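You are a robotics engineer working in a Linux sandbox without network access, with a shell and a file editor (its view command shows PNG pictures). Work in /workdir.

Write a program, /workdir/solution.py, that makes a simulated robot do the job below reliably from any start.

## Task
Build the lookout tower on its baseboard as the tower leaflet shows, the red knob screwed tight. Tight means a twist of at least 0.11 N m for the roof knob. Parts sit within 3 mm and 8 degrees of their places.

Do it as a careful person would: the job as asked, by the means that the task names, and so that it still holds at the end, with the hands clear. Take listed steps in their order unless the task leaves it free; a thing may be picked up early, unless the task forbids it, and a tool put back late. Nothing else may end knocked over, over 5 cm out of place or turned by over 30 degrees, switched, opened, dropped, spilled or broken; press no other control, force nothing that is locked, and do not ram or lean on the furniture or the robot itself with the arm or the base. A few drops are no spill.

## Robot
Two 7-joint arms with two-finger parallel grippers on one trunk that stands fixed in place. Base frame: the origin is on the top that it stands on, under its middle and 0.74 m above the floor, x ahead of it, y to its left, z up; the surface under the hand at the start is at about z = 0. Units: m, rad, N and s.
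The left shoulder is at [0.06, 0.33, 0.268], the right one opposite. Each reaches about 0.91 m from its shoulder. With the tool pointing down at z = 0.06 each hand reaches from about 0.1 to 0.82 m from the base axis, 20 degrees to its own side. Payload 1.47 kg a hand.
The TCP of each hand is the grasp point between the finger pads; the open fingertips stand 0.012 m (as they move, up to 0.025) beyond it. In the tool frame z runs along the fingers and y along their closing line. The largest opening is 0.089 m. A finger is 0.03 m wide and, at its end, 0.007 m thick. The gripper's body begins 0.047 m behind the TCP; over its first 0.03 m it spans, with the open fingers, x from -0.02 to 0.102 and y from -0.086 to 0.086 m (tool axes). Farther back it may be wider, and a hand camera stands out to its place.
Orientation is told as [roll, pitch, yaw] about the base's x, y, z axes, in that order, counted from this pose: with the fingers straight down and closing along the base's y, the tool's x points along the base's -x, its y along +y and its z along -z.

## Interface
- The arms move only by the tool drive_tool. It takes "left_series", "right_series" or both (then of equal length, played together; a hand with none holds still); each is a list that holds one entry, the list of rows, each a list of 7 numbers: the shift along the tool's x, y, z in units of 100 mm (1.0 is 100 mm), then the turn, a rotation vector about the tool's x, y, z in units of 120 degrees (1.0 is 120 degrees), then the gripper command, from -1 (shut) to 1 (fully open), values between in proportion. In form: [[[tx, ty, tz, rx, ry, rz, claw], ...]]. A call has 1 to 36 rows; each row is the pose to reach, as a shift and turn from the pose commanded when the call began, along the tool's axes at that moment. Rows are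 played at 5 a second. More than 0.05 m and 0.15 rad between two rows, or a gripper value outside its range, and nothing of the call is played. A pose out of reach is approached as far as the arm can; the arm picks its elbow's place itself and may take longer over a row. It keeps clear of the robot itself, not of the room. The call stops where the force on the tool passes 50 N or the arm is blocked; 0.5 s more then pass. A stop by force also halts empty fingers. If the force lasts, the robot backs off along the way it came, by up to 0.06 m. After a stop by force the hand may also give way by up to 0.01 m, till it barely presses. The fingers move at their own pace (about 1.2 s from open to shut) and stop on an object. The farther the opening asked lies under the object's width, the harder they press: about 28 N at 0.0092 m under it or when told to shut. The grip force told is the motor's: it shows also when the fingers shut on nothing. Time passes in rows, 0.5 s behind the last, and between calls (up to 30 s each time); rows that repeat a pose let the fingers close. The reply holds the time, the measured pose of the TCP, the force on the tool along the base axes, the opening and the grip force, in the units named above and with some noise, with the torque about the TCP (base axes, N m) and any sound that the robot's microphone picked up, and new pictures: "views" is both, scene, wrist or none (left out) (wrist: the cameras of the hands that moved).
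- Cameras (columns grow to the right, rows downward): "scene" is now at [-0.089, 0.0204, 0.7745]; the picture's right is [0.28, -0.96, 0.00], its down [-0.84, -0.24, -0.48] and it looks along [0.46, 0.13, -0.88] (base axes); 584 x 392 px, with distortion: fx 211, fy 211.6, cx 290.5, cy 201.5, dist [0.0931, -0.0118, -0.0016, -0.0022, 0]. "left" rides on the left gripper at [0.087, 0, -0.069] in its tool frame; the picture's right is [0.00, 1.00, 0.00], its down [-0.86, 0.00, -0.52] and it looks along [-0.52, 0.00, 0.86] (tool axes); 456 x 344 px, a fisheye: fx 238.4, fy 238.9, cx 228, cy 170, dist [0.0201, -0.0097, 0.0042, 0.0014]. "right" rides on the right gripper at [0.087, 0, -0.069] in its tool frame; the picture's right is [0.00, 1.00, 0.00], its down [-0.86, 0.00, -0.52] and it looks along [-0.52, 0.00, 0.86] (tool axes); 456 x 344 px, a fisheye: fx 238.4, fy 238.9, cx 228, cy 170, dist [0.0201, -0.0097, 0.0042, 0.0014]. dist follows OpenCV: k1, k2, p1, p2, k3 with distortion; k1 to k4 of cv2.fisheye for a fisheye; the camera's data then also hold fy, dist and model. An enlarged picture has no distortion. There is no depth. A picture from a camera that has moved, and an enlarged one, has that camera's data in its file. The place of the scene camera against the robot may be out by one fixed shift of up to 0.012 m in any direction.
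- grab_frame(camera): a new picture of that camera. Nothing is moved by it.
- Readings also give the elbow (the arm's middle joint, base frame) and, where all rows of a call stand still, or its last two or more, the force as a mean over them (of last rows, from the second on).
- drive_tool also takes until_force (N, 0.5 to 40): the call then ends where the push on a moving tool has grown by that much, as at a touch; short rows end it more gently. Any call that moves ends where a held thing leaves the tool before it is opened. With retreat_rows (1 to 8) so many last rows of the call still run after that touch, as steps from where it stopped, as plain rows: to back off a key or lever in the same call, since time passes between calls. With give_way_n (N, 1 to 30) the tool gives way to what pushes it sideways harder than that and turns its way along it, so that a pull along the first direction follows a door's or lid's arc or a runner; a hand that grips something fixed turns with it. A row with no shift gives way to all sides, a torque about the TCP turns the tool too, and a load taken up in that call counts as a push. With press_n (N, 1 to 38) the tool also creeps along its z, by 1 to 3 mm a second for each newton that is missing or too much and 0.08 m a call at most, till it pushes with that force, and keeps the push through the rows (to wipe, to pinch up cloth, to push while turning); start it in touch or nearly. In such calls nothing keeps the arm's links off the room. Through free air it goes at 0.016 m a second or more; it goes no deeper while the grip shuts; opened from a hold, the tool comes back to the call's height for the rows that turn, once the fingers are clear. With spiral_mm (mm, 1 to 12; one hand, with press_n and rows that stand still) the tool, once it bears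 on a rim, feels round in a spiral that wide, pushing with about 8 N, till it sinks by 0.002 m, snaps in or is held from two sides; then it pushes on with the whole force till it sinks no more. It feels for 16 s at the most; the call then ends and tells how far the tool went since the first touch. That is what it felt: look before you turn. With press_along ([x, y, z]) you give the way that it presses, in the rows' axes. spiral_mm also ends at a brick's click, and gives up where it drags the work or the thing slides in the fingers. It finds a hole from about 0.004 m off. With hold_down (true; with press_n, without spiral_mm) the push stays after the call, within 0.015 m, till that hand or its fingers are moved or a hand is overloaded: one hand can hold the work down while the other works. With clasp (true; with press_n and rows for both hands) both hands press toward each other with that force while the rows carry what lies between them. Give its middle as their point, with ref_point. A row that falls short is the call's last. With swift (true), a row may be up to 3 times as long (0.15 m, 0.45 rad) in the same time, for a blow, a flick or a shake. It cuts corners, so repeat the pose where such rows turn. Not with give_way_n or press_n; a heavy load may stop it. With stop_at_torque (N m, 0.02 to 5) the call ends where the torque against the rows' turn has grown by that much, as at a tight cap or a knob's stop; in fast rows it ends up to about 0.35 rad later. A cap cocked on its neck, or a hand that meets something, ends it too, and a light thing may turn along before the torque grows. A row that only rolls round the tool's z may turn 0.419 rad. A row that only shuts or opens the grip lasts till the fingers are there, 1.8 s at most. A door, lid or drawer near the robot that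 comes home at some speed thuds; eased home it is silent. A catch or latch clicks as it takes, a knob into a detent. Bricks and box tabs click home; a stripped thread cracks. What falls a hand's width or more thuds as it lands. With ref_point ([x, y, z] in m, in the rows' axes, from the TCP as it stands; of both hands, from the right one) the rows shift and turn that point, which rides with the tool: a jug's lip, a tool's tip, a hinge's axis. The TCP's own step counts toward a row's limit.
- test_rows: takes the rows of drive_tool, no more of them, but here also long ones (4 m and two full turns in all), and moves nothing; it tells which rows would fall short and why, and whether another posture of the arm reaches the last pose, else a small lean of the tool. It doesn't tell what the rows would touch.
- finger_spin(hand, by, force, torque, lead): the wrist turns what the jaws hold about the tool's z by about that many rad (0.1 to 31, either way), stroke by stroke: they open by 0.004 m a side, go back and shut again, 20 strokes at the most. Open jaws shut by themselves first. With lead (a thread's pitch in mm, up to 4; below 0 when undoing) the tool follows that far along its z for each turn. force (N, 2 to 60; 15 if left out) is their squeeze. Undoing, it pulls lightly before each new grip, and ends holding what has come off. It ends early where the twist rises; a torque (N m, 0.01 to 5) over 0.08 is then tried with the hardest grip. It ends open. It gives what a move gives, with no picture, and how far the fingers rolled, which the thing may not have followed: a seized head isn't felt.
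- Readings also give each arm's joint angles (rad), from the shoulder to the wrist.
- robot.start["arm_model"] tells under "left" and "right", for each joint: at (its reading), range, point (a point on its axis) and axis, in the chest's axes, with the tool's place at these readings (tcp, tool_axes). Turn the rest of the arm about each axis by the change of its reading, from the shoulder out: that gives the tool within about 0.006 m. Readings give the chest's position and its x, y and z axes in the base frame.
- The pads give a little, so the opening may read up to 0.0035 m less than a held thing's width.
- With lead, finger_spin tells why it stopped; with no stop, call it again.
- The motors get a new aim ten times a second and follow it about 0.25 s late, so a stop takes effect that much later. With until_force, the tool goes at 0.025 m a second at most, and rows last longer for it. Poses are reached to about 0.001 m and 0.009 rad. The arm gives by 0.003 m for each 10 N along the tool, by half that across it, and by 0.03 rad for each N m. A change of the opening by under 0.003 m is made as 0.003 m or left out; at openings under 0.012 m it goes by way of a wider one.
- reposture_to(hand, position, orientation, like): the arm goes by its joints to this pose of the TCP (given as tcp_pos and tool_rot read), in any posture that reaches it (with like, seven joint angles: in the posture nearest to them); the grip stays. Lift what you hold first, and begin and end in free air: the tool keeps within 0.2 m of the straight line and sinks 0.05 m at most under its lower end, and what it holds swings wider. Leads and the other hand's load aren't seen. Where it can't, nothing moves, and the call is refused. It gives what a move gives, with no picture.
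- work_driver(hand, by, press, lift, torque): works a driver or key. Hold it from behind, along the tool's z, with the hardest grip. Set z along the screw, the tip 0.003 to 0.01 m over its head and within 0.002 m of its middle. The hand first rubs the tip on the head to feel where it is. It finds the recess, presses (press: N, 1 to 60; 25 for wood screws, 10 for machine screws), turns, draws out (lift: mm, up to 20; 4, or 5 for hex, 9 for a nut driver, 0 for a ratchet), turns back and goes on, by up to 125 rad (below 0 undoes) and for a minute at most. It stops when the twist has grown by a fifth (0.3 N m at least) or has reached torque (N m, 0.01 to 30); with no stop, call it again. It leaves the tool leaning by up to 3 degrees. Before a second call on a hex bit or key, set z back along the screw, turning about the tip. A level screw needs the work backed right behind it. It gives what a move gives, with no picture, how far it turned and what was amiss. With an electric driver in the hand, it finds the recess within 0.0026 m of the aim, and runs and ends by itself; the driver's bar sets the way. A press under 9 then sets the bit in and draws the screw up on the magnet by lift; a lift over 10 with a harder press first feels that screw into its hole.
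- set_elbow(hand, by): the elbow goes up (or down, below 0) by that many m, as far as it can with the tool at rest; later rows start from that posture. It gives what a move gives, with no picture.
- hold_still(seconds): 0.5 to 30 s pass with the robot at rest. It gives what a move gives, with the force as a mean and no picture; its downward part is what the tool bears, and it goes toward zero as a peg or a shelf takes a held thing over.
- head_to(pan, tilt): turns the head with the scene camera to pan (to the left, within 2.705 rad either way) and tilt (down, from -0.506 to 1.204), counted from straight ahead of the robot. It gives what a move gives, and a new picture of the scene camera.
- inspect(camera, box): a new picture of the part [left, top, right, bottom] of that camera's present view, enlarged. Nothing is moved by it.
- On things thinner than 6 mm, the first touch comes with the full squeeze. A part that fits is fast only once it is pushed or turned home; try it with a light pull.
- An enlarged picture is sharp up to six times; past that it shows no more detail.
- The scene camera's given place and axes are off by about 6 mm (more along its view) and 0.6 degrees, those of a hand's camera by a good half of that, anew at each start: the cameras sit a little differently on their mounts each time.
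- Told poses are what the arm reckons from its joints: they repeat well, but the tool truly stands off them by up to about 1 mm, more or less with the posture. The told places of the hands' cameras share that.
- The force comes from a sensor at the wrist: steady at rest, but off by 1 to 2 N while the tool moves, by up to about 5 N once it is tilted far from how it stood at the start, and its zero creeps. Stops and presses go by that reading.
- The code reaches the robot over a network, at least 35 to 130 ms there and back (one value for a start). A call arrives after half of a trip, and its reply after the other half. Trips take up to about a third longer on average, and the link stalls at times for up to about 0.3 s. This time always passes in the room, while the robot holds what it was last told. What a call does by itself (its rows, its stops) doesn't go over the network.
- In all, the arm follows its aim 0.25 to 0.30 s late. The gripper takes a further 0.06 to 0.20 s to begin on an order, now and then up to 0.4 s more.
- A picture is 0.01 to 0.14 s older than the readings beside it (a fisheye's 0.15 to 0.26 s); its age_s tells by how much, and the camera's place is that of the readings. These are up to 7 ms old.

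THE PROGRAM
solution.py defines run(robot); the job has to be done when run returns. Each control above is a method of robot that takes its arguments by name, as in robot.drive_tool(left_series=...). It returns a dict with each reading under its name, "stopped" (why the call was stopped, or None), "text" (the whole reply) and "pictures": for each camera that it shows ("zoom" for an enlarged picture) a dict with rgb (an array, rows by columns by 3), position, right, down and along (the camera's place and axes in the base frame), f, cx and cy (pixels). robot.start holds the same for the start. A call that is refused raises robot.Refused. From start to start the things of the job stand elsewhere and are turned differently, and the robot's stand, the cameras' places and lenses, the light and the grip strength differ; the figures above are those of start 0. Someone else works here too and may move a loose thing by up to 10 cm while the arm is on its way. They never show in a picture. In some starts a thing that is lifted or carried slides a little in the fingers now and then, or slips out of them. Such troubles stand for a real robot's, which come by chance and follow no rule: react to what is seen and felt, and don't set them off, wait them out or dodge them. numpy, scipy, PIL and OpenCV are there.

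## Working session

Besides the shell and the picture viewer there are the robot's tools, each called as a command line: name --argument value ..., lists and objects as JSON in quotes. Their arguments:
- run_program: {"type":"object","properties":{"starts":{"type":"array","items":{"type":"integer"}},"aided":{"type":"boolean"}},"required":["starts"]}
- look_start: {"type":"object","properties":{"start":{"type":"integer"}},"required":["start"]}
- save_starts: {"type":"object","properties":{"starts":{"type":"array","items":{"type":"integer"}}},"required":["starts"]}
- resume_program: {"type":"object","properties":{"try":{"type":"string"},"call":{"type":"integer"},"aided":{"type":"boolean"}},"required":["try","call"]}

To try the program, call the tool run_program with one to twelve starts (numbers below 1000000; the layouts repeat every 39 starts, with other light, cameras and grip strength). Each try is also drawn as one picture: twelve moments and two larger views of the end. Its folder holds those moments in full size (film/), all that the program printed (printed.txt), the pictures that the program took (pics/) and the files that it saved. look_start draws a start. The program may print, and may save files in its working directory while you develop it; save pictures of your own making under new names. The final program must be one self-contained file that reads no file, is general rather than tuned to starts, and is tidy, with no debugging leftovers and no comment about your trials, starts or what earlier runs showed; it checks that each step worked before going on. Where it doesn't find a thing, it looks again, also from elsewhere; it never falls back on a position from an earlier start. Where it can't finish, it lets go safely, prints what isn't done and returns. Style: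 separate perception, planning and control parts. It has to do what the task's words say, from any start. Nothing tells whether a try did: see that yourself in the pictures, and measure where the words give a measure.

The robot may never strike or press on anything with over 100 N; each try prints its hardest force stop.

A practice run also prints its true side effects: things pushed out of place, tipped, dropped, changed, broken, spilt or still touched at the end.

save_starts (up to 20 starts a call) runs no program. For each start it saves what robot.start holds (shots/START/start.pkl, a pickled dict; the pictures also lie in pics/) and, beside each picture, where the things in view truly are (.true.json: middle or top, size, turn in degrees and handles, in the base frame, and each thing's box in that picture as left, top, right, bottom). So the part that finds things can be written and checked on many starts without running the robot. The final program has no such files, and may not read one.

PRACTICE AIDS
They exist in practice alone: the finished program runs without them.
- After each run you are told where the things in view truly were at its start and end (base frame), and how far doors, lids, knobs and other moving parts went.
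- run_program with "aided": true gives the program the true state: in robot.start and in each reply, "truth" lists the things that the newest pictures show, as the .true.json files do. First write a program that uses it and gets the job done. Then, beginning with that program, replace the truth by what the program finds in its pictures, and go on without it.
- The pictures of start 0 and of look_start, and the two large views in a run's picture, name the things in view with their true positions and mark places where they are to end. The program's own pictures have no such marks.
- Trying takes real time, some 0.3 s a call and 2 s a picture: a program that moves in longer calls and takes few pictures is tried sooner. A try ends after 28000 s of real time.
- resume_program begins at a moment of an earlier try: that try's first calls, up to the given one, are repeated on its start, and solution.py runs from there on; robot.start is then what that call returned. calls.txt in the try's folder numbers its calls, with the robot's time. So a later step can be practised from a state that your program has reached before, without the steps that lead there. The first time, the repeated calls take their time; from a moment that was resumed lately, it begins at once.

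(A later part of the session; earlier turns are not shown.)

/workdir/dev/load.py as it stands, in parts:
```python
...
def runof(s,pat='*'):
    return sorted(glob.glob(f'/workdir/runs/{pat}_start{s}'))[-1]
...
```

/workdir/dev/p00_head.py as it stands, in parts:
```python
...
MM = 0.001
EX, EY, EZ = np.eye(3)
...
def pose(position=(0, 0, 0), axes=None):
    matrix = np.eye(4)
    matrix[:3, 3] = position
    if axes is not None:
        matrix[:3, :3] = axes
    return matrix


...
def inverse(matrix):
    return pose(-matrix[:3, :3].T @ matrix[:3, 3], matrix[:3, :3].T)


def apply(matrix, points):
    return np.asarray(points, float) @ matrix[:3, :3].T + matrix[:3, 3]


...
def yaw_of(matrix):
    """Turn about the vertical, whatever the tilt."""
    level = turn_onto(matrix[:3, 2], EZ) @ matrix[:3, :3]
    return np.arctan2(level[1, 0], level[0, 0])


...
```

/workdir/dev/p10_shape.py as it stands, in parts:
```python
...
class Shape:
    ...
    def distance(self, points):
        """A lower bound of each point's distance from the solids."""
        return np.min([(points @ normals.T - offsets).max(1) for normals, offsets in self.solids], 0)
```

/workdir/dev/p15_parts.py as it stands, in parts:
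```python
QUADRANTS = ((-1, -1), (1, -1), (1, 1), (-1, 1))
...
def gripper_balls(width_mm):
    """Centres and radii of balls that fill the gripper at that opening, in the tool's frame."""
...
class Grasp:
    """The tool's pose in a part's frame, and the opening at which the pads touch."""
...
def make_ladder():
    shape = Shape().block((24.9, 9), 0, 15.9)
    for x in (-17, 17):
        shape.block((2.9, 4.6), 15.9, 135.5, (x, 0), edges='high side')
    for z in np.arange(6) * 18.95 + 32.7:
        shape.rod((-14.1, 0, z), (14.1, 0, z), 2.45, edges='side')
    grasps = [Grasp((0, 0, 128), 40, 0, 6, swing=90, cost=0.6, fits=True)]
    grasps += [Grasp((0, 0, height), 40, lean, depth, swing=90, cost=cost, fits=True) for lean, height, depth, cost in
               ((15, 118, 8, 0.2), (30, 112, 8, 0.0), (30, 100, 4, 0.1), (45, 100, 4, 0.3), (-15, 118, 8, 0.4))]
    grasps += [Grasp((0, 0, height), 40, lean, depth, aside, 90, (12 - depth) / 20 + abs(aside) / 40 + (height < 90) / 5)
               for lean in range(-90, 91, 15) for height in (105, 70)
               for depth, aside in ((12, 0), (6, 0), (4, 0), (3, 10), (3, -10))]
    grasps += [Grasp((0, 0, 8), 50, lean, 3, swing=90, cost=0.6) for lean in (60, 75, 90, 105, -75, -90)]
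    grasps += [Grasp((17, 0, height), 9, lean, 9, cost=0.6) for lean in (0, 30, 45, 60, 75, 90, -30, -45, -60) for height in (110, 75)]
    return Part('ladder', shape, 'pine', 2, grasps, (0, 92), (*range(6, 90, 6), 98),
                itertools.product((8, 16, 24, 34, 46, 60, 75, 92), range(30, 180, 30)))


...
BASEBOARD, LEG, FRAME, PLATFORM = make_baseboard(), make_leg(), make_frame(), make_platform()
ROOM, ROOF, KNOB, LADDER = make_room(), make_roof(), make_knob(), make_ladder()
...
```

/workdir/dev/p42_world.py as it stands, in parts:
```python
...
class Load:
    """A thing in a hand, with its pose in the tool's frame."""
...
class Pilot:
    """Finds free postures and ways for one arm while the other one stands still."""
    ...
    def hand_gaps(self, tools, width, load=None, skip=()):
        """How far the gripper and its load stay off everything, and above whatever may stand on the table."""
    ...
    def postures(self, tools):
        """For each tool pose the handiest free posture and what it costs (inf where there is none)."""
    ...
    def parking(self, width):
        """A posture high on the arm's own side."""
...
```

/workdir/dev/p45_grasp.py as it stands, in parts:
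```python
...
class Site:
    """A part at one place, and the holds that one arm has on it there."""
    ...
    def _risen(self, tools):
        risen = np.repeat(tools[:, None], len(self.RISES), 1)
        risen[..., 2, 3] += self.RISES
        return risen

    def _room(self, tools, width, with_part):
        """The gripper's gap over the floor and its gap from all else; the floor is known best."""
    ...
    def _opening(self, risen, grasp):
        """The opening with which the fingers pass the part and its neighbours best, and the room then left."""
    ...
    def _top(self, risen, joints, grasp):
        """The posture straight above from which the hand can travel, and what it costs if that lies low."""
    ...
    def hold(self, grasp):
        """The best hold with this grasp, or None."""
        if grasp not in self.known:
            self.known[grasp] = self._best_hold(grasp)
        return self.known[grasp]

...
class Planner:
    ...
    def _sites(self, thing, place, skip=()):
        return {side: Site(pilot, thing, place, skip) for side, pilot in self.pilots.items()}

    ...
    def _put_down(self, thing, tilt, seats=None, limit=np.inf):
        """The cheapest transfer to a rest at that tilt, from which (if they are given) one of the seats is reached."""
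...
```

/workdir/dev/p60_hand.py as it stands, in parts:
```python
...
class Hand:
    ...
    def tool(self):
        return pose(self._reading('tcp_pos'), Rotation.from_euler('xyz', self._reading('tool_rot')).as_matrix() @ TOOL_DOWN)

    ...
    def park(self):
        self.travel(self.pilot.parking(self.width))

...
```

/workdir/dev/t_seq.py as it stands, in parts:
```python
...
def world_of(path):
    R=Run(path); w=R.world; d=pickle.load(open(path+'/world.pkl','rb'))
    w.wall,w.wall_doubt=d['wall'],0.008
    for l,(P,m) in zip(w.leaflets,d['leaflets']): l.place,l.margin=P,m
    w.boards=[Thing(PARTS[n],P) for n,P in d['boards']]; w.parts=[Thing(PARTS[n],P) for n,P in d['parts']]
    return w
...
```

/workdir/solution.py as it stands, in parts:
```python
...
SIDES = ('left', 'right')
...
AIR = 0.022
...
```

```bash
cd /workdir/dev; cat p45_grasp.py p60_hand.py devlog.py m_survey.py load.py t_find.py t_plan.py t_seq.py
```

```text
class Hold:
    """How one hand meets a part at one place: it comes straight down from `high`, and leaves the same way."""

    def __init__(self, grasp, place, opening, high, cost):
        self.grasp, self.place, self.opening, self.high, self.cost = grasp, place, opening, high, cost

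    @property
    def tool(self):
        return self.place @ self.grasp.tool


class Site:
    """A part at one place, and the holds that one arm has on it there."""

    RISES = np.concatenate([np.arange(0, 40, 8), np.arange(40, 150, 15), np.arange(160, 321, 20)]) * MM

    def __init__(self, pilot, thing, place, skip=()):
        self.pilot, self.world, self.thing = pilot, pilot.world, thing
        self.skip = [thing, *skip]
        self.standing = Thing(thing.part, place)
        if thing.part.round and 0.1 < tilt_of(place) < 3.0:
            across = unit(np.cross(EZ, place[:3, 2]))
            place = pose(place[:3, 3], np.column_stack([across, np.cross(place[:3, 2], across), place[:3, 2]]))
        self.places = place @ thing.part.turns
        self.known = {}

    def _risen(self, tools):
        risen = np.repeat(tools[:, None], len(self.RISES), 1)
        risen[..., 2, 3] += self.RISES
        return risen

    def _room(self, tools, width, with_part):
        """The gripper's gap over the floor and its gap from all else; the floor is known best."""
        centres, radii = gripper_balls(round(width / MM))
        centres = carried(tools, centres)
        gaps = self.world.gaps(centres, radii, self.skip)
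        around = gaps[:, 1:].min(1)
        if with_part:
            around = np.minimum(around, self.standing.gaps(centres, radii).min(1) + 1.0 * MM)
        return gaps[:, 0], around

    def _opening(self, risen, grasp):
        """The opening with which the fingers pass the part and its neighbours best, and the room then left."""
        options = []
        for extra in (0.028, 0.018, 0.011, 0.007):
            opening = min(grasp.width + extra, MAX_OPENING)
            floor, around = self._room(risen[:15], opening, True)
            options.append((min(around.min(), 9 * MM) if floor.min() > 0.8 * MM else -1.0, opening))
            if options[-1][0] >= 9 * MM:
                break
        return max(options)

    def _top(self, risen, joints, grasp):
        """The posture straight above from which the hand can travel, and what it costs if that lies low."""
        load = Load(self.thing, grasp, inverse(grasp.tool))
        postures, reached = self.pilot.arm.solve(risen, seeds=joints)
        links = np.where(reached, self.pilot.link_gaps(postures).min(1), -1)
        gaps = self.pilot.hand_gaps(risen, grasp.width, load, self.skip)
        room, headroom = gaps[:, :-1].min(1), gaps[:, -1]
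        passable = np.cumprod((links > 0.006) & (room > min(room[0], 0) - 1.5 * MM)) > 0
        free = np.flatnonzero(passable & (room > 0.6 * AIR) & (self.RISES > 0.045))
        if not len(free):
            return None, np.inf
        lack = np.maximum(AIR + 0.005 - np.minimum(headroom, room)[free], 0)
        return postures[free[np.argmin(lack)]], 6 * lack.min()

    def hold(self, grasp):
        """The best hold with this grasp, or None."""
        if grasp not in self.known:
            self.known[grasp] = self._best_hold(grasp)
        return self.known[grasp]

    def _best_hold(self, grasp):
        tools = self.places @ grasp.tool
        cases = np.flatnonzero(tools[:, 2, 2] < 0.1)
        centres, radii = gripper_balls(round(grasp.width / MM))
        cases = cases[(tools[cases, 2, :3] @ centres.T + tools[cases, 2, 3:] - radii).min(1) > 0.8 * MM]
        if not len(cases):
            return None
        floor, around = self._room(tools[cases], grasp.width, False)
        usable = (floor > 0.8 * MM) & (around > 2 * MM)
        cases, floor = cases[usable], floor[usable]
        joints, costs = self.pilot.postures(tools[cases])
        costs = costs + 0.5 * (1 + tools[cases, 2, 2]) + 150 * np.maximum(2.5 * MM - floor, 0)
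        best = None
        for k in np.argsort(costs):
            if costs[k] >= (best.cost if best else np.inf):
                break
            risen = self._risen(tools[cases[k:k + 1]])[0]
            room, opening = self._opening(risen, grasp)
            if room < 2.2 * MM:
                continue
            high, lowness = self._top(risen, joints[k], grasp)
            cost = costs[k] + lowness + 0.02 * (9 - room / MM) ** 2
            if cost < (best.cost if best else np.inf):
                best = Hold(grasp, self.places[cases[k]], opening, high, cost)
        return best


class Transfer:
    """One hand takes a part up and puts it down, on its seat or for a new grasp."""

    def __init__(self, side, thing, pick, put, final):
        self.side, self.thing, self.pick, self.put, self.final = side, thing, pick, put, final
        self.cost = pick.cost + put.cost + pick.grasp.cost


class Planner:
    """Chooses the next transfer that brings a part nearer to its seat."""

    GOOD_ENOUGH = 1.6

    def __init__(self, world, pilots):
        self.world, self.pilots = world, pilots

    def _sites(self, thing, place, skip=()):
        return {side: Site(pilot, thing, place, skip) for side, pilot in self.pilots.items()}

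    def _transfer(self, thing, sources, targets, final, limit=np.inf):
        """The cheapest transfer between two places that costs less than limit, or None."""
        best = None
        for side in SIDES:
            crossing = 1.5 * max(0.0, abs(thing.middle[1] - self.world.arms[side].shoulder[1]) - 0.3)
            for grasp in thing.part.grasps:
                if grasp.cost + crossing >= limit:
                    break
                pick = (grasp.fits or not final) and sources[side].hold(grasp)
                put = pick and grasp.cost + crossing + pick.cost < limit and targets[side].hold(grasp)
                if put:
                    transfer = Transfer(side, thing, pick, put, final)
                    transfer.cost += crossing
                    if transfer.cost < limit:
                        best, limit = transfer, transfer.cost
        return best

    def free_spots(self, thing, count):
        """Level places with much room around them, apart from each other."""
        world = self.world
        spots = table_points(np.arange(0.14, 0.43, 0.02), np.arange(world.bench + 0.15, world.wall - 0.15, 0.02)).reshape(-1, 3)
        spots[:, 2] = world.level_at(spots)
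        ring = [heading(angle) * 0.04 for angle in np.arange(8) * np.pi / 4]
        spots = spots[np.all(world.level_at(spots[:, None] + ring) == spots[:, 2:], 1)]
        spots = spots[world.floor_gaps(spots[:, None] + ring + EZ * 4 * MM, 0.0).min(1) > 2 * MM]
        room = [np.linalg.norm(spots[:, None, :2] - apply(other.place, other.part.shape.skin)[:, :2], axis=2).min(1)
                for other in world.parts + world.leaflets if other is not thing]
        room += [np.linalg.norm(spots[:, :2] - centre[:2], axis=1) - radius
                 for centre, radius in [(np.zeros(3), 0.06)] + [(arm.shoulder, 0.12) for arm in world.arms.values()]]
        room = np.min(room, 0)
        chosen = []
        for k in np.argsort(0.12 * np.linalg.norm(spots - thing.middle, axis=1) - np.minimum(room, 0.12)):
            if room[k] > 0.035 and all(np.linalg.norm(spots[k] - spot) > 0.075 for spot in chosen):
                chosen.append(spots[k])
        return chosen[:count]

    def _rests(self, thing, tilt):
        part = thing.part
        period = 2 * np.pi if tilt else 2 * np.pi / (part.symmetry or 1e9)
        return [part.resting(spot, yaw, tilt) for spot in self.free_spots(thing, 7) for yaw in np.arange(0, period, np.pi / 6)]

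    def _put_down(self, thing, tilt, seats=None, limit=np.inf):
        """The cheapest transfer to a rest at that tilt, from which (if they are given) one of the seats is reached."""
        sources, best = self._sites(thing, thing.place), None
        if not any(site.hold(grasp) for site in sources.values() for grasp in thing.part.grasps):
            return None
        for rest in self._rests(thing, tilt):
            sites = self._sites(thing, rest)
            transfer = self._transfer(thing, sources, sites, False, limit)
            onward = transfer and seats and self._transfer(Thing(thing.part, rest), sites, seats, True)
            if transfer and (onward or not seats):
                transfer.cost += onward.cost if onward else 0.0
                if transfer.cost < limit:
                    best, limit = transfer, transfer.cost
                if limit < 2 * self.GOOD_ENOUGH:
                    break
        return best

    def plan(self, candidates, seat, loose):
        """The next transfer for one of the candidates, or for a loose part that stands in their way."""
        direct = [self._transfer(thing, self._sites(thing, thing.place), self._sites(thing, seat), True) for thing in candidates]
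        best = min(filter(None, direct), key=lambda transfer: transfer.cost, default=None)
        if best:
            return best
        for thing in candidates:
            best = self._put_down(thing, 0, self._sites(thing, seat))
            if best:
                return best
        for thing in candidates:
            for other in sorted(loose, key=lambda other: np.linalg.norm(other.middle - thing.middle)):
                if other is not thing and self._in_the_way(other, thing, seat):
                    best = self._put_down(other, 0) or self._put_down(other, other.part.rests[:2][-1])
                    if best:
                        return best
        for thing, tilt in itertools.product(candidates, candidates[0].part.rests[1:] + (0,)):
            best = self._put_down(thing, tilt)
            if best:
                return best
        return None

    def _in_the_way(self, other, thing, seat):
        """Whether the thing or its seat has no hold, but would have one without the other part."""
        for place, grasps in ((thing.place, thing.part.grasps), (seat, [grasp for grasp in thing.part.grasps if grasp.fits])):
            if np.linalg.norm(other.middle - place[:3, 3]) < 0.2:
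                now, without = (any(site.hold(grasp) for site in self._sites(thing, place, skip).values() for grasp in grasps)
                                for skip in ((), [other]))
                if without and not now:
                    return True
        return False


# ======================================================================================
# Control
# ======================================================================================

class Trouble(Exception):
    """Something did not go as planned."""


class Rig:
    """The robot and its latest readings."""

    def __init__(self, robot):
        self.robot, self.readings = robot, dict(robot.start)

    def call(self, control, **arguments):
        try:
            reply = getattr(self.robot, control)(**arguments)
        except self.robot.Refused as refusal:
            raise Trouble(f'{control} was refused: {refusal}') from None
        self.readings.update(reply)
        return reply


class Hand:
    """One arm with its gripper and its camera."""

    def __init__(self, rig, world, side):
        self.rig, self.world, self.side = rig, world, side
        self.pilot, self.device = Pilot(world, side), Camera()
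        self.lens = View(rig.readings['pictures'][side], self.device)
        self.lens_in_tool = inverse(self.tool) @ self.lens.told
        self.opening = MAX_OPENING
        self.load = None
        self.other = None
        self.at_rest = True

    def _reading(self, name):
        return np.array(self.rig.readings[f'{self.side}_{name}'], float)

    @property
    def tool(self):
        return pose(self._reading('tcp_pos'), Rotation.from_euler('xyz', self._reading('tool_rot')).as_matrix() @ TOOL_DOWN)

    @property
    def joints(self):
        return self._reading('joint angles')

    @property
    def width(self):
        return float(self._reading('width'))

    @property
    def force(self):
        return self._reading('wrist_force')

    def _move(self, control, **arguments):
        self.at_rest = False
        try:
            return self.rig.call(control, **arguments)
        finally:
            self.other.pilot.other_joints = self.joints

    def drive(self, poses, **options):
        """Takes the tool through these poses, counted from where it is measured; tells why it stopped, if it did."""
        claw = float(np.clip(2 * self.opening / MAX_OPENING - 1, -1, 1))
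        for first in range(0, len(poses), 36):
            steps = [inverse(self.tool) @ target for target in poses[first:first + 36]]
            rows = [[*map(float, step[:3, 3] * 10), *map(float, turn_vector(step) / np.radians(120)), claw] for step in steps]
            stopped = self._move('drive_tool', **{f'{self.side}_series': [rows]}, **options)['stopped']
            if stopped:
                return stopped
        return None

    def line(self, target, step=0.02, **options):
        start = self.tool
        distance, angle = apart(start, target)
        count = int(max(distance / step, angle / 0.1)) + 1
        return self.drive([blend(start, target, k / count) for k in range(1, count + 1)], **options)

    def rest(self):
        if not self.at_rest:
            self.rig.call('hold_still', seconds=0.5)
            self.at_rest = True

    def settle(self, target):
        """Brings the measured pose as near to the target as the arm allows."""
        for _ in range(4):
            self.rest()
            distance, angle = apart(self.tool, target)
            if distance < 0.3 * MM and angle < 0.004:
                break
            if self.line(target):
                raise Trouble('the hand met something')

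    def set_opening(self, opening):
        self.opening = float(np.clip(opening, 0, MAX_OPENING))
        self.drive([self.tool])

    def travel(self, goal):
        """Goes to a posture through free air."""
        if np.abs(goal - self.joints).max() < 0.02:
            return
        way = self.pilot.route(self.joints, goal, self.width, self.load)
        if way is None:
            raise Trouble('no free way for the arm')
        for a, b in zip([self.joints, *way], way):
            for joints in self.pilot.hops(a, b):
                tool = self.pilot.arm.forward(joints)[0][0]
                orientation = Rotation.from_matrix(tool[:3, :3] @ TOOL_DOWN).as_euler('xyz')
                stopped = self._move('reposture_to', hand=self.side, position=tool[:3, 3].tolist(),
                                     orientation=orientation.tolist(), like=joints.tolist())['stopped']
                if stopped or np.abs(self.joints - joints).max() > 0.5:
                    raise Trouble(f'the arm did not get to its posture: {stopped}')

    def park(self):
        self.travel(self.pilot.parking(self.width))

    def look(self, point, radius):
        """An enlarged picture of what lies within radius of the point."""
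        self.rest()
        self.lens.told = self.tool @ self.lens_in_tool
        size = np.array(self.lens.rgb.shape[1::-1])
        half = np.clip(self.lens.focal[0] * np.arctan2(radius, np.linalg.norm(point - self.lens.eye)), 38, size[1] / 2)
        centre = np.clip(self.lens.project(point), half, size - half)
        box = [int(round(edge)) for edge in (*(centre - half), *(centre + half))]
        picture = self.rig.call('inspect', camera=self.side, box=box)['pictures']['zoom']
        covers = [(gripper_shape(round(self.width / MM)), self.tool, 1.5 * MM)]
        covers += [(links_shape(hand.pilot.arm, hand.joints), np.eye(4), 0.0) for hand in (self, self.other)]
        return View(picture, self.device, covers)

    def look_around(self, point, radius, distance, slants, count, earlier=(), aim=None):
        """Pictures of one place from up to count sides, unlike each other and the earlier ones."""
        joints, sights, costs = self.pilot.viewpoints(point, distance, slants, self.width, aim)
        seen = [unit(point - view.eye) for view in earlier]
        views = []
        while len(views) < count and np.isfinite(costs).any():
            novelty = np.arccos(np.clip(sights @ np.transpose(seen), -1, 1)).min(1) if seen else 0.0
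            best = np.argmin(costs + 0.35 * self.pilot.arm.travel(self.joints, joints) - 4 * np.minimum(novelty, 0.9))
            costs[best] = np.inf
            if self.pilot.route(self.joints, joints[best], self.width, self.load):
                self.travel(joints[best])
                views.append(self.look(point, radius))
                seen.append(sights[best])
        return views


# ---------------- dev only ----------------
import pickle, time, traceback
np.set_printoptions(precision=4, suppress=True, linewidth=200)
VIEWS = []
_look = Hand.look
def _logged_look(self, point, radius):
    v = _look(self, point, radius)
    v.tag = f'{len(VIEWS):03d}'; v.side = self.side
    rec = dict(pic=self.rig.readings['pictures']['zoom'], side=self.side, tool=self.tool, width=self.width, point=np.array(point), radius=radius,
               joints={h.side: h.joints for h in (self, self.other)}, mount=self.device.mount.copy(), t=self.rig.readings['t'], truth=self.rig.readings.get('truth'),
               load=None if self.load is None else (self.load.thing.part.name, self.load.in_tool.copy()),
               parts=[(t.part.name, t.place.copy()) for t in self.world.things])
    VIEWS.append(rec)
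    pickle.dump(rec, open(f'v{v.tag}.pkl', 'wb'))
    return v
Hand.look = _logged_look
_call = Rig.call
NCALL = [0]
def _logged_call(self, control, **a):
    NCALL[0] += 1
    try:
        r = _call(self, control, **a)
    except Trouble as e:
        print(f'  #{NCALL[0]} {control} REFUSED {e}'); raise
    if control not in ('inspect', 'hold_still') and (VERBOSE or r.get('stopped')):
        side = a.get('hand') or ('left' if 'left_series' in a else 'right')
        opts = {k: v for k, v in a.items() if k not in ('hand', 'left_series', 'right_series', 'position', 'orientation', 'like')}
        rows = len(a.get(side + '_series', [[]])[0])
        print(f"  #{NCALL[0]} t={r['t']} {control} {side} n={rows} {opts} pos={r[side+'_tcp_pos']} rot={r[side+'_tool_rot']} F={r[side+'_wrist_force']} w={r[side+'_width']} {r['stopped'] or ''}")
        extra = [l for l in r['text'].split('\n') if l and not l.split(':')[0].startswith(('t', 'left_', 'right_', 'chest', 'head'))]
        if extra and extra != [r['stopped']]: print('     ', ' / '.join(extra)[:600])
    return r
Rig.call = _logged_call
VERBOSE = False
def true(robot, name):
    return [t for t in robot.start['truth'] if t['name'] == name]
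def run(robot):
    rig = Rig(robot)
    scene = View(robot.start['pictures']['scene'], Camera()); learn_table_tint(scene)
    world = World(robot.start, find_table_sides(scene))
    hands = {s: Hand(rig, world, s) for s in SIDES}
    for s, h in hands.items():
        h.other = hands[h.pilot.other_side]; h.pilot.other_joints = h.other.joints
    pickle.dump(robot.start, open('start.pkl', 'wb'))
    for h in hands.values(): h.park()
    base = np.array(true(robot, 'tower baseboard')[0]['centre'])
    for s, back in (('left', 0.28), ('right', 0.92)):
        h = hands[s]
        v = h.look_around(np.array([0.3, world.wall - 0.6, 0.0]), 0.24, 0.4, (0.3,), 1)
        v += h.look_around(base, 0.13, 0.3, (0.2, 0.45, 0.7), 4, v)
        v = h.look_around(np.array([0.3, world.wall - back, 0.02]), 0.27, 0.42, (0.3, 0.5), 4)
        h.park()
        print(s, 'done', len(VIEWS), rig.readings['t'])
import pickle,glob,sys,os,json,time
for _f in sorted(glob.glob('/workdir/dev/p[0-9]*.py')): exec(compile(open(_f).read(),_f,'exec'))
def things(s):
    out={}
    for c in ('scene','left','right'):
        for t in json.load(open(f'/workdir/shots/{s%39}/pics/000_{c}.true.json'))['things']: out[(t['name'],tuple(t['centre']))]=t
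    return list(out.values())
def sheet(ims,cols,out='/tmp/m.png'):
    h=max(i.shape[0] for i in ims); w=max(i.shape[1] for i in ims)
    W=np.zeros((h*-(-len(ims)//cols),w*cols,3),np.uint8)
    for k,i in enumerate(ims): W[h*(k//cols):h*(k//cols)+i.shape[0],w*(k%cols):w*(k%cols)+i.shape[1]]=i
    cv2.imwrite(out,W[:,:,::-1])
def draw(v,items,gamma=0.8,label=None,covers=()):
    im=np.ascontiguousarray((255*(v.rgb/255)**gamma).astype(np.uint8))
    for k,(S,T) in enumerate(items):
        P,_=S.edges_from(apply(inverse(T),v.eye)); W=apply(T,P); W=W[v.open_to(W,covers)]
        for u in v.project(W):
            if abs(u).max()<2000: cv2.circle(im,tuple(int(x*16) for x in u),11,[(0,255,255),(255,0,255),(255,255,0)][k%3],-1,cv2.LINE_AA,4)
    if label: cv2.putText(im,str(label),(3,12),0,0.45,(255,255,0))
    return im
class Run:
    """A saved survey run."""
        s.path=path; s.start=pickle.load(open(path+'/start.pkl','rb'))
        v=View(s.start['pictures']['scene'],Camera()); learn_table_tint(v); s.scene=v
        s.world=World(s.start,find_table_sides(v)); s.dev={h:Camera() for h in SIDES}
        s.recs=[pickle.load(open(f,'rb')) for f in sorted(glob.glob(path+'/v[0-9]*.pkl'))]
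        s.views=[s.view(r) for r in s.recs]
    def view(s,r):
        covers=[(gripper_shape(round(r['width']/MM)),r['tool'],1.5*MM)]+[(links_shape(s.world.arms[h],r['joints'][h]),np.eye(4),0.0) for h in SIDES]
        v=View(r['pic'],s.dev[r['side']],covers); v.side=r['side']; return v
def runof(s,pat='*'):
    return sorted(glob.glob(f'/workdir/runs/{pat}_start{s}'))[-1]
NAMES={'tower baseboard':BASEBOARD,'tower leg':LEG,'brace frame':FRAME,'tower platform':PLATFORM,'lookout room':ROOM,'tower roof':ROOF,'roof knob':KNOB,'toy ladder':LADDER,'lookout board':LOOKOUT_BOARD,'trestle board':TRESTLE_BOARD}
def truth(R): return R.start['truth']
def tpose(t):
    p=NAMES[t['name']]; ax=turn(EZ*np.radians(t['yaw']))@turn(EX*np.radians(t['tilt'] if t['tilt']>30 else 0))
    if t['name']=='trestle board': return pose([*t['centre'][:2],0],ax)
    return pose(np.array(t['centre'])-ax@p.shape.middle,ax)
SURVEYS=sorted(glob.glob('/workdir/runs/00[89]_start*'),key=lambda p:int(p.split('start')[1]))
exec(open('/workdir/dev/load.py').read())
def grid(x0,x1,y0,y1,step,world):
    g=table_points(np.arange(x0,x1,step),np.arange(y0,y1,step)).reshape(-1,3); g[:,2]=world.level_at(g); return g
def calib(R,side,P0,vs):
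    best=None
    for dx,dy in ((0,0),(0,-5),(0,5)):
        R.dev[side].mount=pose((dx*MM,dy*MM,0)); P=calibrate(R.dev[side],BASEBOARD.shape,P0,vs); s=support(BASEBOARD.shape,P,vs)
        if best is None or s>best[0]: best=(s,P,R.dev[side].mount)
        if s>0.8: break
    R.dev[side].mount=best[2]; return best
ims=[]
for path in SURVEYS:
    if len(sys.argv)>1 and path.split('start')[1] not in sys.argv[1:]: continue
    R=Run(path); T=truth(R); w=R.world; out=[]; w.surveyed=True
    def report(part,b,P,t0):
        ts=[t for t in T if NAMES.get(t['name']) is part]
        if P is None: out.append(f'{part.name[:6]} NONE'); return
        if not ts: out.append(f'{part.name[:6]} {b:.2f} ? {time.time()-t0:.0f}s'); return
        m=apply(P,part.shape.middle); t=min(ts,key=lambda t:np.linalg.norm(m[:2]-t['centre'][:2])); e=np.linalg.norm((m-t['centre'])[:2 if 'board' in part.name else 3])*1000
        dt=np.degrees(tilt_of(P))-t['tilt']; dy=0 if part.round or t['tilt']>30 else np.degrees(wrap(yaw_of(P)-np.radians(t['yaw']),2*np.pi/part.symmetry))
        bad=e>3 or abs(dt)>5 or abs(dy)>3
        out.append(f"{part.name[:6]} {b:.2f}"+(f' BAD e{e:.1f} t{dt:.0f} y{dy:.0f}' if bad else '')+f' {time.time()-t0:.0f}s')
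    for side,o in (('left',0),('right',9)):
        t0=time.time(); learn_table_tint(R.views[o])
        b,P=search(BASEBOARD,R.views[o:o+1],grid(0.15,0.45,w.wall-0.78,w.wall-0.42,0.004,w))
        out.append(f"base {b:.2f}")
        b,P,_=calib(R,side,P,R.views[o:o+5]); out.append(f'cal {b:.2f}')
    w.parts.append(Thing(BASEBOARD,P))
    for side,o,back,board,parts in (('left',5,0.28,TRESTLE_BOARD,[FRAME,LEG,LEG,LEG,LEG,LADDER]),('right',14,0.92,LOOKOUT_BOARD,[PLATFORM,ROOF,ROOM,KNOB])):
        vs=R.views[o:o+4]; t0=time.time(); y=w.wall-back
        b,P=search(board,vs,grid(0.2,0.42,y-0.12,y+0.12,0.007,w)); report(board,b,P,t0); w.boards.append(Thing(board,P))
        for part in parts:
            t0=time.time(); cov=[t.cover for t in w.parts]
            b,P=search(part,vs,grid(0.05,0.55,y-0.26,y+0.26,0.004,w),cov,lambda m: w.thing_gaps(m,0.0)>-0.012)
            report(part,b,P,t0)
            if P is not None: w.parts.append(Thing(part,P))
        ims+=[draw(v,[(t.part.shape,t.place) for t in w.parts+w.boards],label=path[-7:]) for v in vs[:2]]
    print(path[-7:],' | '.join(out),flush=True)
sheet(ims[:12],4)
src=open('/workdir/dev/t_find.py').read(); exec(src[:src.index('ims=[]')])
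cache=pickle.load(open('/workdir/dev/calib.pkl','rb'))
import os
def build(path):
    s=int(path.split('start')[1]); R=Run(path); w=R.world
    for side in SIDES: P,R.dev[side].mount,R.dev[side].table_tint=cache[s,side]
    w.parts.append(Thing(BASEBOARD,yawed([*P[:2,3],0],yaw_of(P)))); K=Stocktaker(w); vs=R.views[5:9]+R.views[14:18]+[R.views[0],R.views[9]]
    t0=time.time(); K.find_furniture(vs); t1=time.time(); miss=K.find_missing(vs); t2=time.time()
    out=[]
    for th in w.parts[1:]+w.leaflets:
        ts=[t for t in truth(R)+things(s) if NAMES.get(t['name'],LEAFLET if 'leaflet' in t['name'] else None) is th.part]
        if not ts: continue
        t=min(ts,key=lambda t:np.linalg.norm(th.middle-t['centre'])); e=np.linalg.norm(th.middle-t['centre'])*1000; dt=np.degrees(tilt_of(th.place))-t['tilt']
        if 400>e>2.5 or abs(dt)>2.5: out.append(f'{th.part.name} e{np.round((th.middle-t["centre"])*1000,1)} tilt {t["tilt"]}{dt:+.1f}')
    print(s,f'wall {w.wall:.3f} {t1-t0:.0f}s {t2-t1:.0f}s missing',[p.name for p in miss],out,flush=True)
    pickle.dump(dict(wall=w.wall,leaflets=[(t.place,t.margin) for t in w.leaflets],boards=[(t.part.name,t.place) for t in w.boards],parts=[(t.part.name,t.place) for t in w.parts]),open(path+'/world.pkl','wb'))
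if __name__=='__main__':
    for path in SURVEYS:
        if len(sys.argv)>1 and path.split('start')[1] not in sys.argv[1:]: continue
        build(path)
exec(open('/workdir/dev/load.py').read())
PARTS={p.name:p for p in (BASEBOARD,*KIT,LOOKOUT_BOARD,TRESTLE_BOARD)}
def world_of(path):
    R=Run(path); w=R.world; d=pickle.load(open(path+'/world.pkl','rb'))
    w.wall,w.wall_doubt=d['wall'],0.008
    for l,(P,m) in zip(w.leaflets,d['leaflets']): l.place,l.margin=P,m
    w.boards=[Thing(PARTS[n],P) for n,P in d['boards']]; w.parts=[Thing(PARTS[n],P) for n,P in d['parts']]
    return w
def desc(tr):
    g=tr.pick.grasp; f=lambda h:f"{np.degrees(angle_between(h.tool[:3,2],-EZ)):.0f}°/{h.opening*1000:.0f}/{h.cost:.1f}"
    return f"{tr.thing.part.name[:5]} {tr.side[0]} {f(tr.pick)}>{f(tr.put)}{'' if tr.final else ' REST'+str(np.round(tr.put.place[:2,3],2))}"
def simulate(w,label,verbose=True):
    P={h:Pilot(w,h) for h in SIDES}; park={h:P[h].parking(0.089) for h in SIDES}
    for h in SIDES: P[h].other_joints=park[P[h].other_side]
    pl=Planner(w,P); B=w.parts[0].place; built=[w.parts[0]]; out=[]; t0=time.time(); q=dict(park)
    seats=[(LEG,(a*36,15+b*36,20)) for a,b in QUADRANTS]+[(FRAME,(0,15,70)),(PLATFORM,(0,15,125)),(ROOM,(0,15,137)),(ROOF,(0,15,181)),(KNOB,(0,15,217)),(LADDER,(0,-52.9,20))]
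    for part,p in seats:
        seat=B@pose(np.array(p)*MM)
        for k in range(5):
            loose=[t for t in w.parts if t not in built]; t1=time.time()
            tr=pl.plan([t for t in loose if t.part is part],seat,loose)
            if tr is None: out.append(f'{part.name} NOPLAN'); break
            d=desc(tr)+(f' {time.time()-t1:.0f}s' if time.time()-t1>3 else ''); p_=P[tr.side]
            if p_.route(q[tr.side],tr.pick.high,0.089) is None: d+=' NOROUTE1'
            if p_.route(tr.pick.high,tr.put.high,tr.pick.grasp.width,Load(tr.thing,tr.pick.grasp,inverse(tr.pick.grasp.tool))) is None: d+=' NOROUTE2'
            q[tr.side]=tr.put.high
            if verbose or tr.cost>1.5 or not tr.final or 'NO' in d: out.append(d)
            tr.thing.place=tr.put.place
            if tr.final: built.append(tr.thing); break
    print(label,f'{time.time()-t0:.0f}s',' | '.join(out),flush=True)
if __name__=='__main__':
    for path in SURVEYS:
        if len(sys.argv)>1 and path.split('start')[1] not in sys.argv[1:]: continue
        simulate(world_of(path),path.split('start')[1],len(sys.argv)==2)
```

View /workdir/start0/pics/000_scene.png

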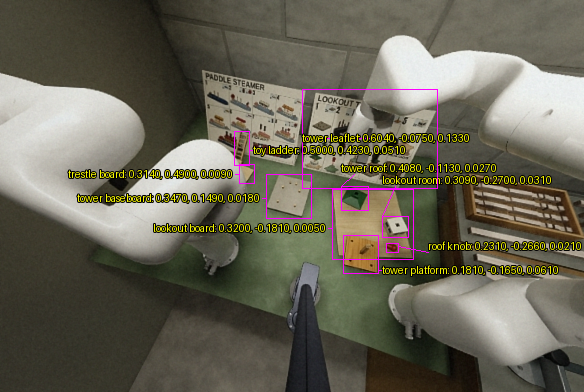

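```bash
cd /workdir/dev; cat > /tmp/d1.py <<'E'
src=open('/workdir/dev/t_seq.py').read(); exec(src[:src.index("if __name__")])
w=world_of(runof(11,'008')); P={h:Pilot(w,h) for h in SIDES}; park={h:P[h].parking(0.089) for h in SIDES}
for h in SIDES: P[h].other_joints=park[P[h].other_side]
B=w.parts[0].place; print(B[:3,3],np.degrees(yaw_of(B)))
leg=[t for t in w.parts if t.part is LEG][0]
for g in LEG.grasps[:3]:
    c,r=gripper_balls(round(g.width/MM+28)); pts=apply(g.tool,c); d=LEG.shape.distance(pts)-r; print('leg',np.round(g.tool[:3,3]*1000),d.min(),c[d.argmin()],r[d.argmin()])
seats=[(LEG,(a*36,15+b*36,20)) for a,b in QUADRANTS]+[(FRAME,(0,15,70)),(PLATFORM,(0,15,125)),(ROOM,(0,15,137)),(ROOF,(0,15,181)),(KNOB,(0,15,217))]
done=[]
for part,p in seats:
    t=[t for t in w.parts if t.part is part and t not in done][0]; t.place=B@pose(np.array(p)*MM); done.append(t)
lad=[t for t in w.parts if t.part is LADDER][0]; seat=B@pose((0,-0.0529,0.02))
S=Site(P['left'],lad,seat)
for g in LADDER.grasps:
    if not g.fits: continue
    tools=S.places@g.tool
    fl,ar=S._room(tools,g.width,False); j,c=P['left'].postures(tools)
    print(np.round(g.tool[:3,3]*1000),np.round(g.tool[:3,2],2),fl,ar,c)
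    for k in range(2):
        if np.isfinite(c[k]) and ar[k]>0.002:
            risen=S._risen(tools[k:k+1])[0]; print('   ',k,S._opening(risen,g),S._top(risen,j[k],g)[1], np.round(P['left'].hand_gaps(risen,g.width,Load(lad,g,inverse(g.tool)),S.skip)[:,:-1].min(1)*1000))
E
python3 /tmp/d1.py
```

```text
[ 0.30140342 -0.03651625  0.        ] -136.19556551249664
leg [ 0.  0. 87.] 0.013182219830937638 [ 0.          0.031      -0.02132505] 0.01
leg [16.  0. 96.] 0.013727612025082974 [ 0.         -0.0215      0.02317495] 0.0005
leg [13.  0. 93.] 0.01354803981995165 [0.0115     0.0245     0.00667495] 0.0035
[  0.   8. 126.] [-0.   -0.5  -0.87] [0.06 0.06] [-0.02209467 -0.00390737] [       inf 1.18571188]
[  0.  10. 117.] [-0.   -0.5  -0.87] [0.06 0.06] [-0.02786239 -0.00649378] [       inf 1.08021229]
[  0.   4. 133.] [-0.   -0.26 -0.97] [0.06 0.06] [-0.01612819 -0.01735837] [inf  0.]
[  0.  14. 114.] [-0.   -0.71 -0.71] [0.06 0.06] [-0.03124939 -0.00032792] [       inf 1.09097921]
[ -0.  -4. 133.] [ 0.    0.26 -0.97] [0.06 0.06] [-0.00299157 -0.01612819] [0.47518921 0.65877695]
[  0.   0. 146.] [ 0.  0. -1.] [0.06 0.06] [ 0.0015     -0.01503532] [1.11554949 0.        ]
```

```bash
cd /workdir/dev; python3 - <<'E'
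s=open('p15_parts.py').read()
a=s.index("    grasps = [Grasp((0, 0, 128), 40, 0, 6, swing=90"); b=s.index("    grasps += [Grasp((0, 0, height), 40, lean, depth, aside, 90, (12")
s=s[:a]+'''    grasps = [Grasp((0, 0, height), 40, lean, depth, aside, 90, cost, True) for lean, height, depth, aside, cost in (
        (0, 122, 10, -7, 0.3), (15, 130, 10, 0, 0.1), (-15, 130, 10, 0, 0.1), (30, 128, 9, 0, 0.0), (-30, 128, 9, 0, 0.2),
        (45, 127, 8, 0, 0.1), (60, 125, 7, 0, 0.3), (75, 100, 4.5, 0, 0.4), (90, 100, 8, 0, 0.5))]
'''+s[b:]
open('p15_parts.py','w').write(s)
E
cat >> /tmp/d1.py <<'E'
w=world_of(runof(11,'008')); P={h:Pilot(w,h) for h in SIDES}
for h in SIDES: P[h].other_joints=park[P[h].other_side]
for leg in [t for t in w.parts if t.part is LEG]:
  for place in (leg.place,B@pose((0.036,0.051,0.02))):
    S=Site(P['left'],leg,place); print(np.round(place[:3,3],3),[(h and (round(h.cost,2),h.opening)) for h in (S.hold(g) for g in LEG.grasps[:3])])
g=LEG.grasps[0]; print(g.cost,g.tool,g.fits)
E
python3 /tmp/d1.py
```

```text
[ 0.30140342 -0.03651625  0.        ] -136.19556551249664
leg [ 0.  0. 87.] 0.013182219830937638 [ 0.          0.031      -0.02132505] 0.01
leg [16.  0. 96.] 0.013727612025082974 [ 0.         -0.0215      0.02317495] 0.0005
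leg [13.  0. 93.] 0.01354803981995165 [0.0115     0.0245     0.00667495] 0.0035
[  0.   7. 141.] [-0.   -0.5  -0.87] [0.06 0.06] [-0.02085937  0.00473686] [       inf 1.39280018]
    1 (np.float64(0.008979500966304885), 0.068) inf [ 0.  5.  6.  8.  1.  7.  8.  8.  4.  4.  4. 13. 17. 17. 17. 35. 45. 46.
 54. 60. 60. 60.]
[  0.   4. 143.] [-0.   -0.26 -0.97] [0.06 0.06] [-0.01319734 -0.00753433] [       inf 0.09233712]
[ -0.  -4. 143.] [ 0.    0.26 -0.97] [0.06 0.06] [ 0.00425676 -0.01319734] [0.57977054 0.40802172]
    0 (np.float64(0.0030191614769635544), 0.068) inf [ 0.  5.  6.  8.  3.  4.  8.  8.  4.  4.  4. 13. 17. 17. 17. 35. 45. 46.
 54. 60. 60. 60.]
[  0.  11. 138.] [-0.   -0.71 -0.71] [0.06 0.06] [-0.03343904  0.00614645] [       inf 1.27113678]
    1 (0.009000000000000001, 0.068) inf [ 0.  5.  6.  8.  4.  8.  8.  8.  4.  4.  4. 13. 17. 17. 17. 35. 45. 46.
 54. 60. 60. 60.]
[ -0.  -7. 141.] [ 0.    0.5  -0.87] [0.06 0.06] [ 0.00473686 -0.02085937] [1.39280018        inf]
    0 (np.float64(0.008979500966304885), 0.068) inf [ 0.  5.  6.  8.  1.  7.  8.  8.  4.  4.  4. 13. 17. 17. 17. 35. 45. 46.
 54. 60. 60. 60.]
[ -0.  -7. 136.] [ 0.  0. -1.] [0.06 0.06] [ 0.0049     -0.01288877] [0.94452906 0.08839025]
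    0 (np.float64(0.004899999999999981), 0.068) 0.0 [ 0.  5.  6.  8.  8.  8.  8.  8.  4.  4.  4. 13. 17. 17. 17. 35. 45. 46.
 54. 60. 60. 60.]
[  0.  15. 133.] [-0.   -0.87 -0.5 ] [0.06 0.06] [-0.03244439  0.0062141 ] [       inf 1.97998869]
    1 (np.float64(0.008663591357920927), 0.068) inf [ 0.  5.  6.  8.  8.  8.  8.  8.  4.  4.  4. 13. 17. 17. 17. 35. 45. 46.
 54. 60. 60. 60.]
[  0.  19. 105.] [-0.   -0.97 -0.26] [0.06 0.06] [-0.03269337  0.00478342] [inf inf]
[  0.  16. 100.] [-0. -1. -0.] [0.06 0.06] [-0.027   0.0049] [inf inf]
[0.24  0.259 0.009] [None, (np.float64(1.27), 0.042), None]
[ 0.311 -0.098  0.02 ] [(np.float64(0.0), 0.042), (np.float64(0.15), 0.042), (np.float64(0.15), 0.042)]
[0.244 0.321 0.009] [None, None, None]
[ 0.311 -0.098  0.02 ] [(np.float64(0.0), 0.042), (np.float64(0.15), 0.042), (np.float64(0.15), 0.042)]
[0.235 0.197 0.009] [(np.float64(2.27), 0.042), (np.float64(0.61), 0.042), (np.float64(0.61), 0.042)]
[ 0.311 -0.098  0.02 ] [(np.float64(0.0), 0.042), (np.float64(0.15), 0.042), (np.float64(0.15), 0.042)]
[0.249 0.383 0.009] [None, (np.float64(1.26), 0.042), None]
[ 0.311 -0.098  0.02 ] [(np.float64(0.0), 0.042), (np.float64(0.15), 0.042), (np.float64(0.15), 0.042)]
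0.0 [[-1.          0.          0.          0.        ]
 [ 0.          1.          0.          0.        ]
 [ 0.          0.         -1.          0.08696362]
 [ 0.          0.          0.          1.        ]] True
```

```bash
cd /workdir/dev; python3 - <<'E'
s=open('p45_grasp.py').read()
s=s.replace('''    """How one hand meets a part at one place: it comes straight down from `high`, and leaves the same way."""

    def __init__(self, grasp, place, opening, high, cost):
        self.grasp, self.place, self.opening, self.high, self.cost = grasp, place, opening, high, cost
''','''    """How one hand meets a part at one place. `way` holds the shifts that lead up from there to the posture `high`."""

    def __init__(self, grasp, place, opening, way, high, cost):
        self.grasp, self.place, self.opening = grasp, place, opening
        self.way, self.high, self.cost = way, high, cost
''')
s=s.replace('''    def __init__(self, pilot, thing, place, skip=()):
        self.pilot, self.world, self.thing = pilot, pilot.world, thing
''','''    def __init__(self, pilot, thing, place, skip=(), sidestep=(0, 0, 0)):
        self.pilot, self.world, self.thing = pilot, pilot.world, thing
        self.way = np.outer(self.RISES, EZ) + np.outer(np.clip(self.RISES / (16 * MM) - 1, 0, 1), sidestep)
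''')
s=s.replace("risen[..., 2, 3] += self.RISES","risen[..., :3, 3] += self.way")
s=s.replace('''        """The posture straight above from which the hand can travel, and what it costs if that lies low."""''','''        """The way up to where the hand can travel, its posture there, and what it costs if that lies low."""''')
s=s.replace('''            return None, np.inf
        lack = np.maximum(AIR + 0.005 - np.minimum(headroom, room)[free], 0)
        return postures[free[np.argmin(lack)]], 6 * lack.min()''','''            return None, None, np.inf
        lack = np.maximum(AIR + 0.005 - np.minimum(headroom, room)[free], 0)
        top = free[np.argmin(lack)]
        return self.way[:top + 1], postures[top], 6 * lack.min()''')
s=s.replace("high, lowness = self._top","way, high, lowness = self._top").replace("opening, high, cost)\n        return best","opening, way, high, cost)\n        return best")
s=s.replace('''    def _sites(self, thing, place, skip=()):
        return {side: Site(pilot, thing, place, skip) for side, pilot in self.pilots.items()}
''','''    def _sites(self, thing, place, skip=(), sidestep=(0, 0, 0)):
        return {side: Site(pilot, thing, place, skip, sidestep) for side, pilot in self.pilots.items()}

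    def _seats(self, thing, seat, skip=()):
        """The ladder comes to its seat from outside, past the platform's edge; all else from straight above."""
        return self._sites(thing, seat, skip, -0.025 * seat[:3, 1] * (thing.part is LADDER))
''')
s=s.replace("self._sites(thing, thing.place), self._sites(thing, seat), True)","self._sites(thing, thing.place), self._seats(thing, seat), True)")
s=s.replace("self._put_down(thing, 0, self._sites(thing, seat))","self._put_down(thing, 0, self._seats(thing, seat))")
open('p45_grasp.py','w').write(s)
E
(timeout 500 python3 t_seq.py 11 0 30 16 > /tmp/a.txt 2>&1 &) ; timeout 500 python3 t_seq.py 13 14 17 9 ; sleep 5; cat /tmp/a.txt
```

```text
9 24s knob r 32°/54/0.2>50°/54/0.6 REST[ 0.34 -0.36] 11s
13 17s leg r 15°/42/0.7>15°/42/0.0 | knob r 5°/54/0.1>50°/54/0.5 REST[ 0.38 -0.28] 8s
14 36s knob r 11°/54/0.6>70°/54/1.2 REST[ 0.32 -0.33] 11s | ladder NOPLAN
17 30s leg r 45°/21/3.0>45°/42/0.1 REST[ 0.4  -0.08] 7s NOROUTE2 | leg l 45°/42/0.1>45°/42/0.1 REST[0.36 0.2 ] | leg l 45°/42/0.1>45°/42/0.1 REST[0.34 0.2 ] | knob r 42°/54/0.2>40°/54/0.4 REST[ 0.3  -0.36] 10s
0 28s knob l 1°/54/0.9>80°/54/1.7 REST[ 0.36 -0.26] 19s | ladde l 3°/68/0.5>45°/68/0.1 REST[0.38 0.42]
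11 26s looko r 35°/84/1.6>45°/84/0.1 | knob r 3°/54/1.1>80°/54/2.0 REST[ 0.38 -0.43] 13s | ladde l 30°/68/0.2>30°/68/0.1 REST[0.28 0.23]
16 22s leg r 15°/42/0.8>15°/42/0.0 | leg l 30°/32/1.7>30°/42/0.1 | platf r 15°/40/1.0>15°/40/0.1 | knob r 23°/54/0.0>60°/54/0.7 REST[ 0.38 -0.47] 9s | ladde l 1°/68/0.4>60°/68/0.3 REST[0.38 0.17]
30 34s leg l 30°/32/1.0>30°/42/0.1 | leg r 15°/42/1.3>15°/42/0.0 NOROUTE2 | leg l 45°/42/0.1>45°/42/0.1 REST[0.38 0.12] | platf l 15°/40/0.5>15°/40/0.1 | knob r 15°/54/0.8>15°/54/0.0 REST[ 0.28 -0.43] 10s | knob r 11°/54/0.3>70°/54/1.7 REST[ 0.28 -0.44] 14s
```

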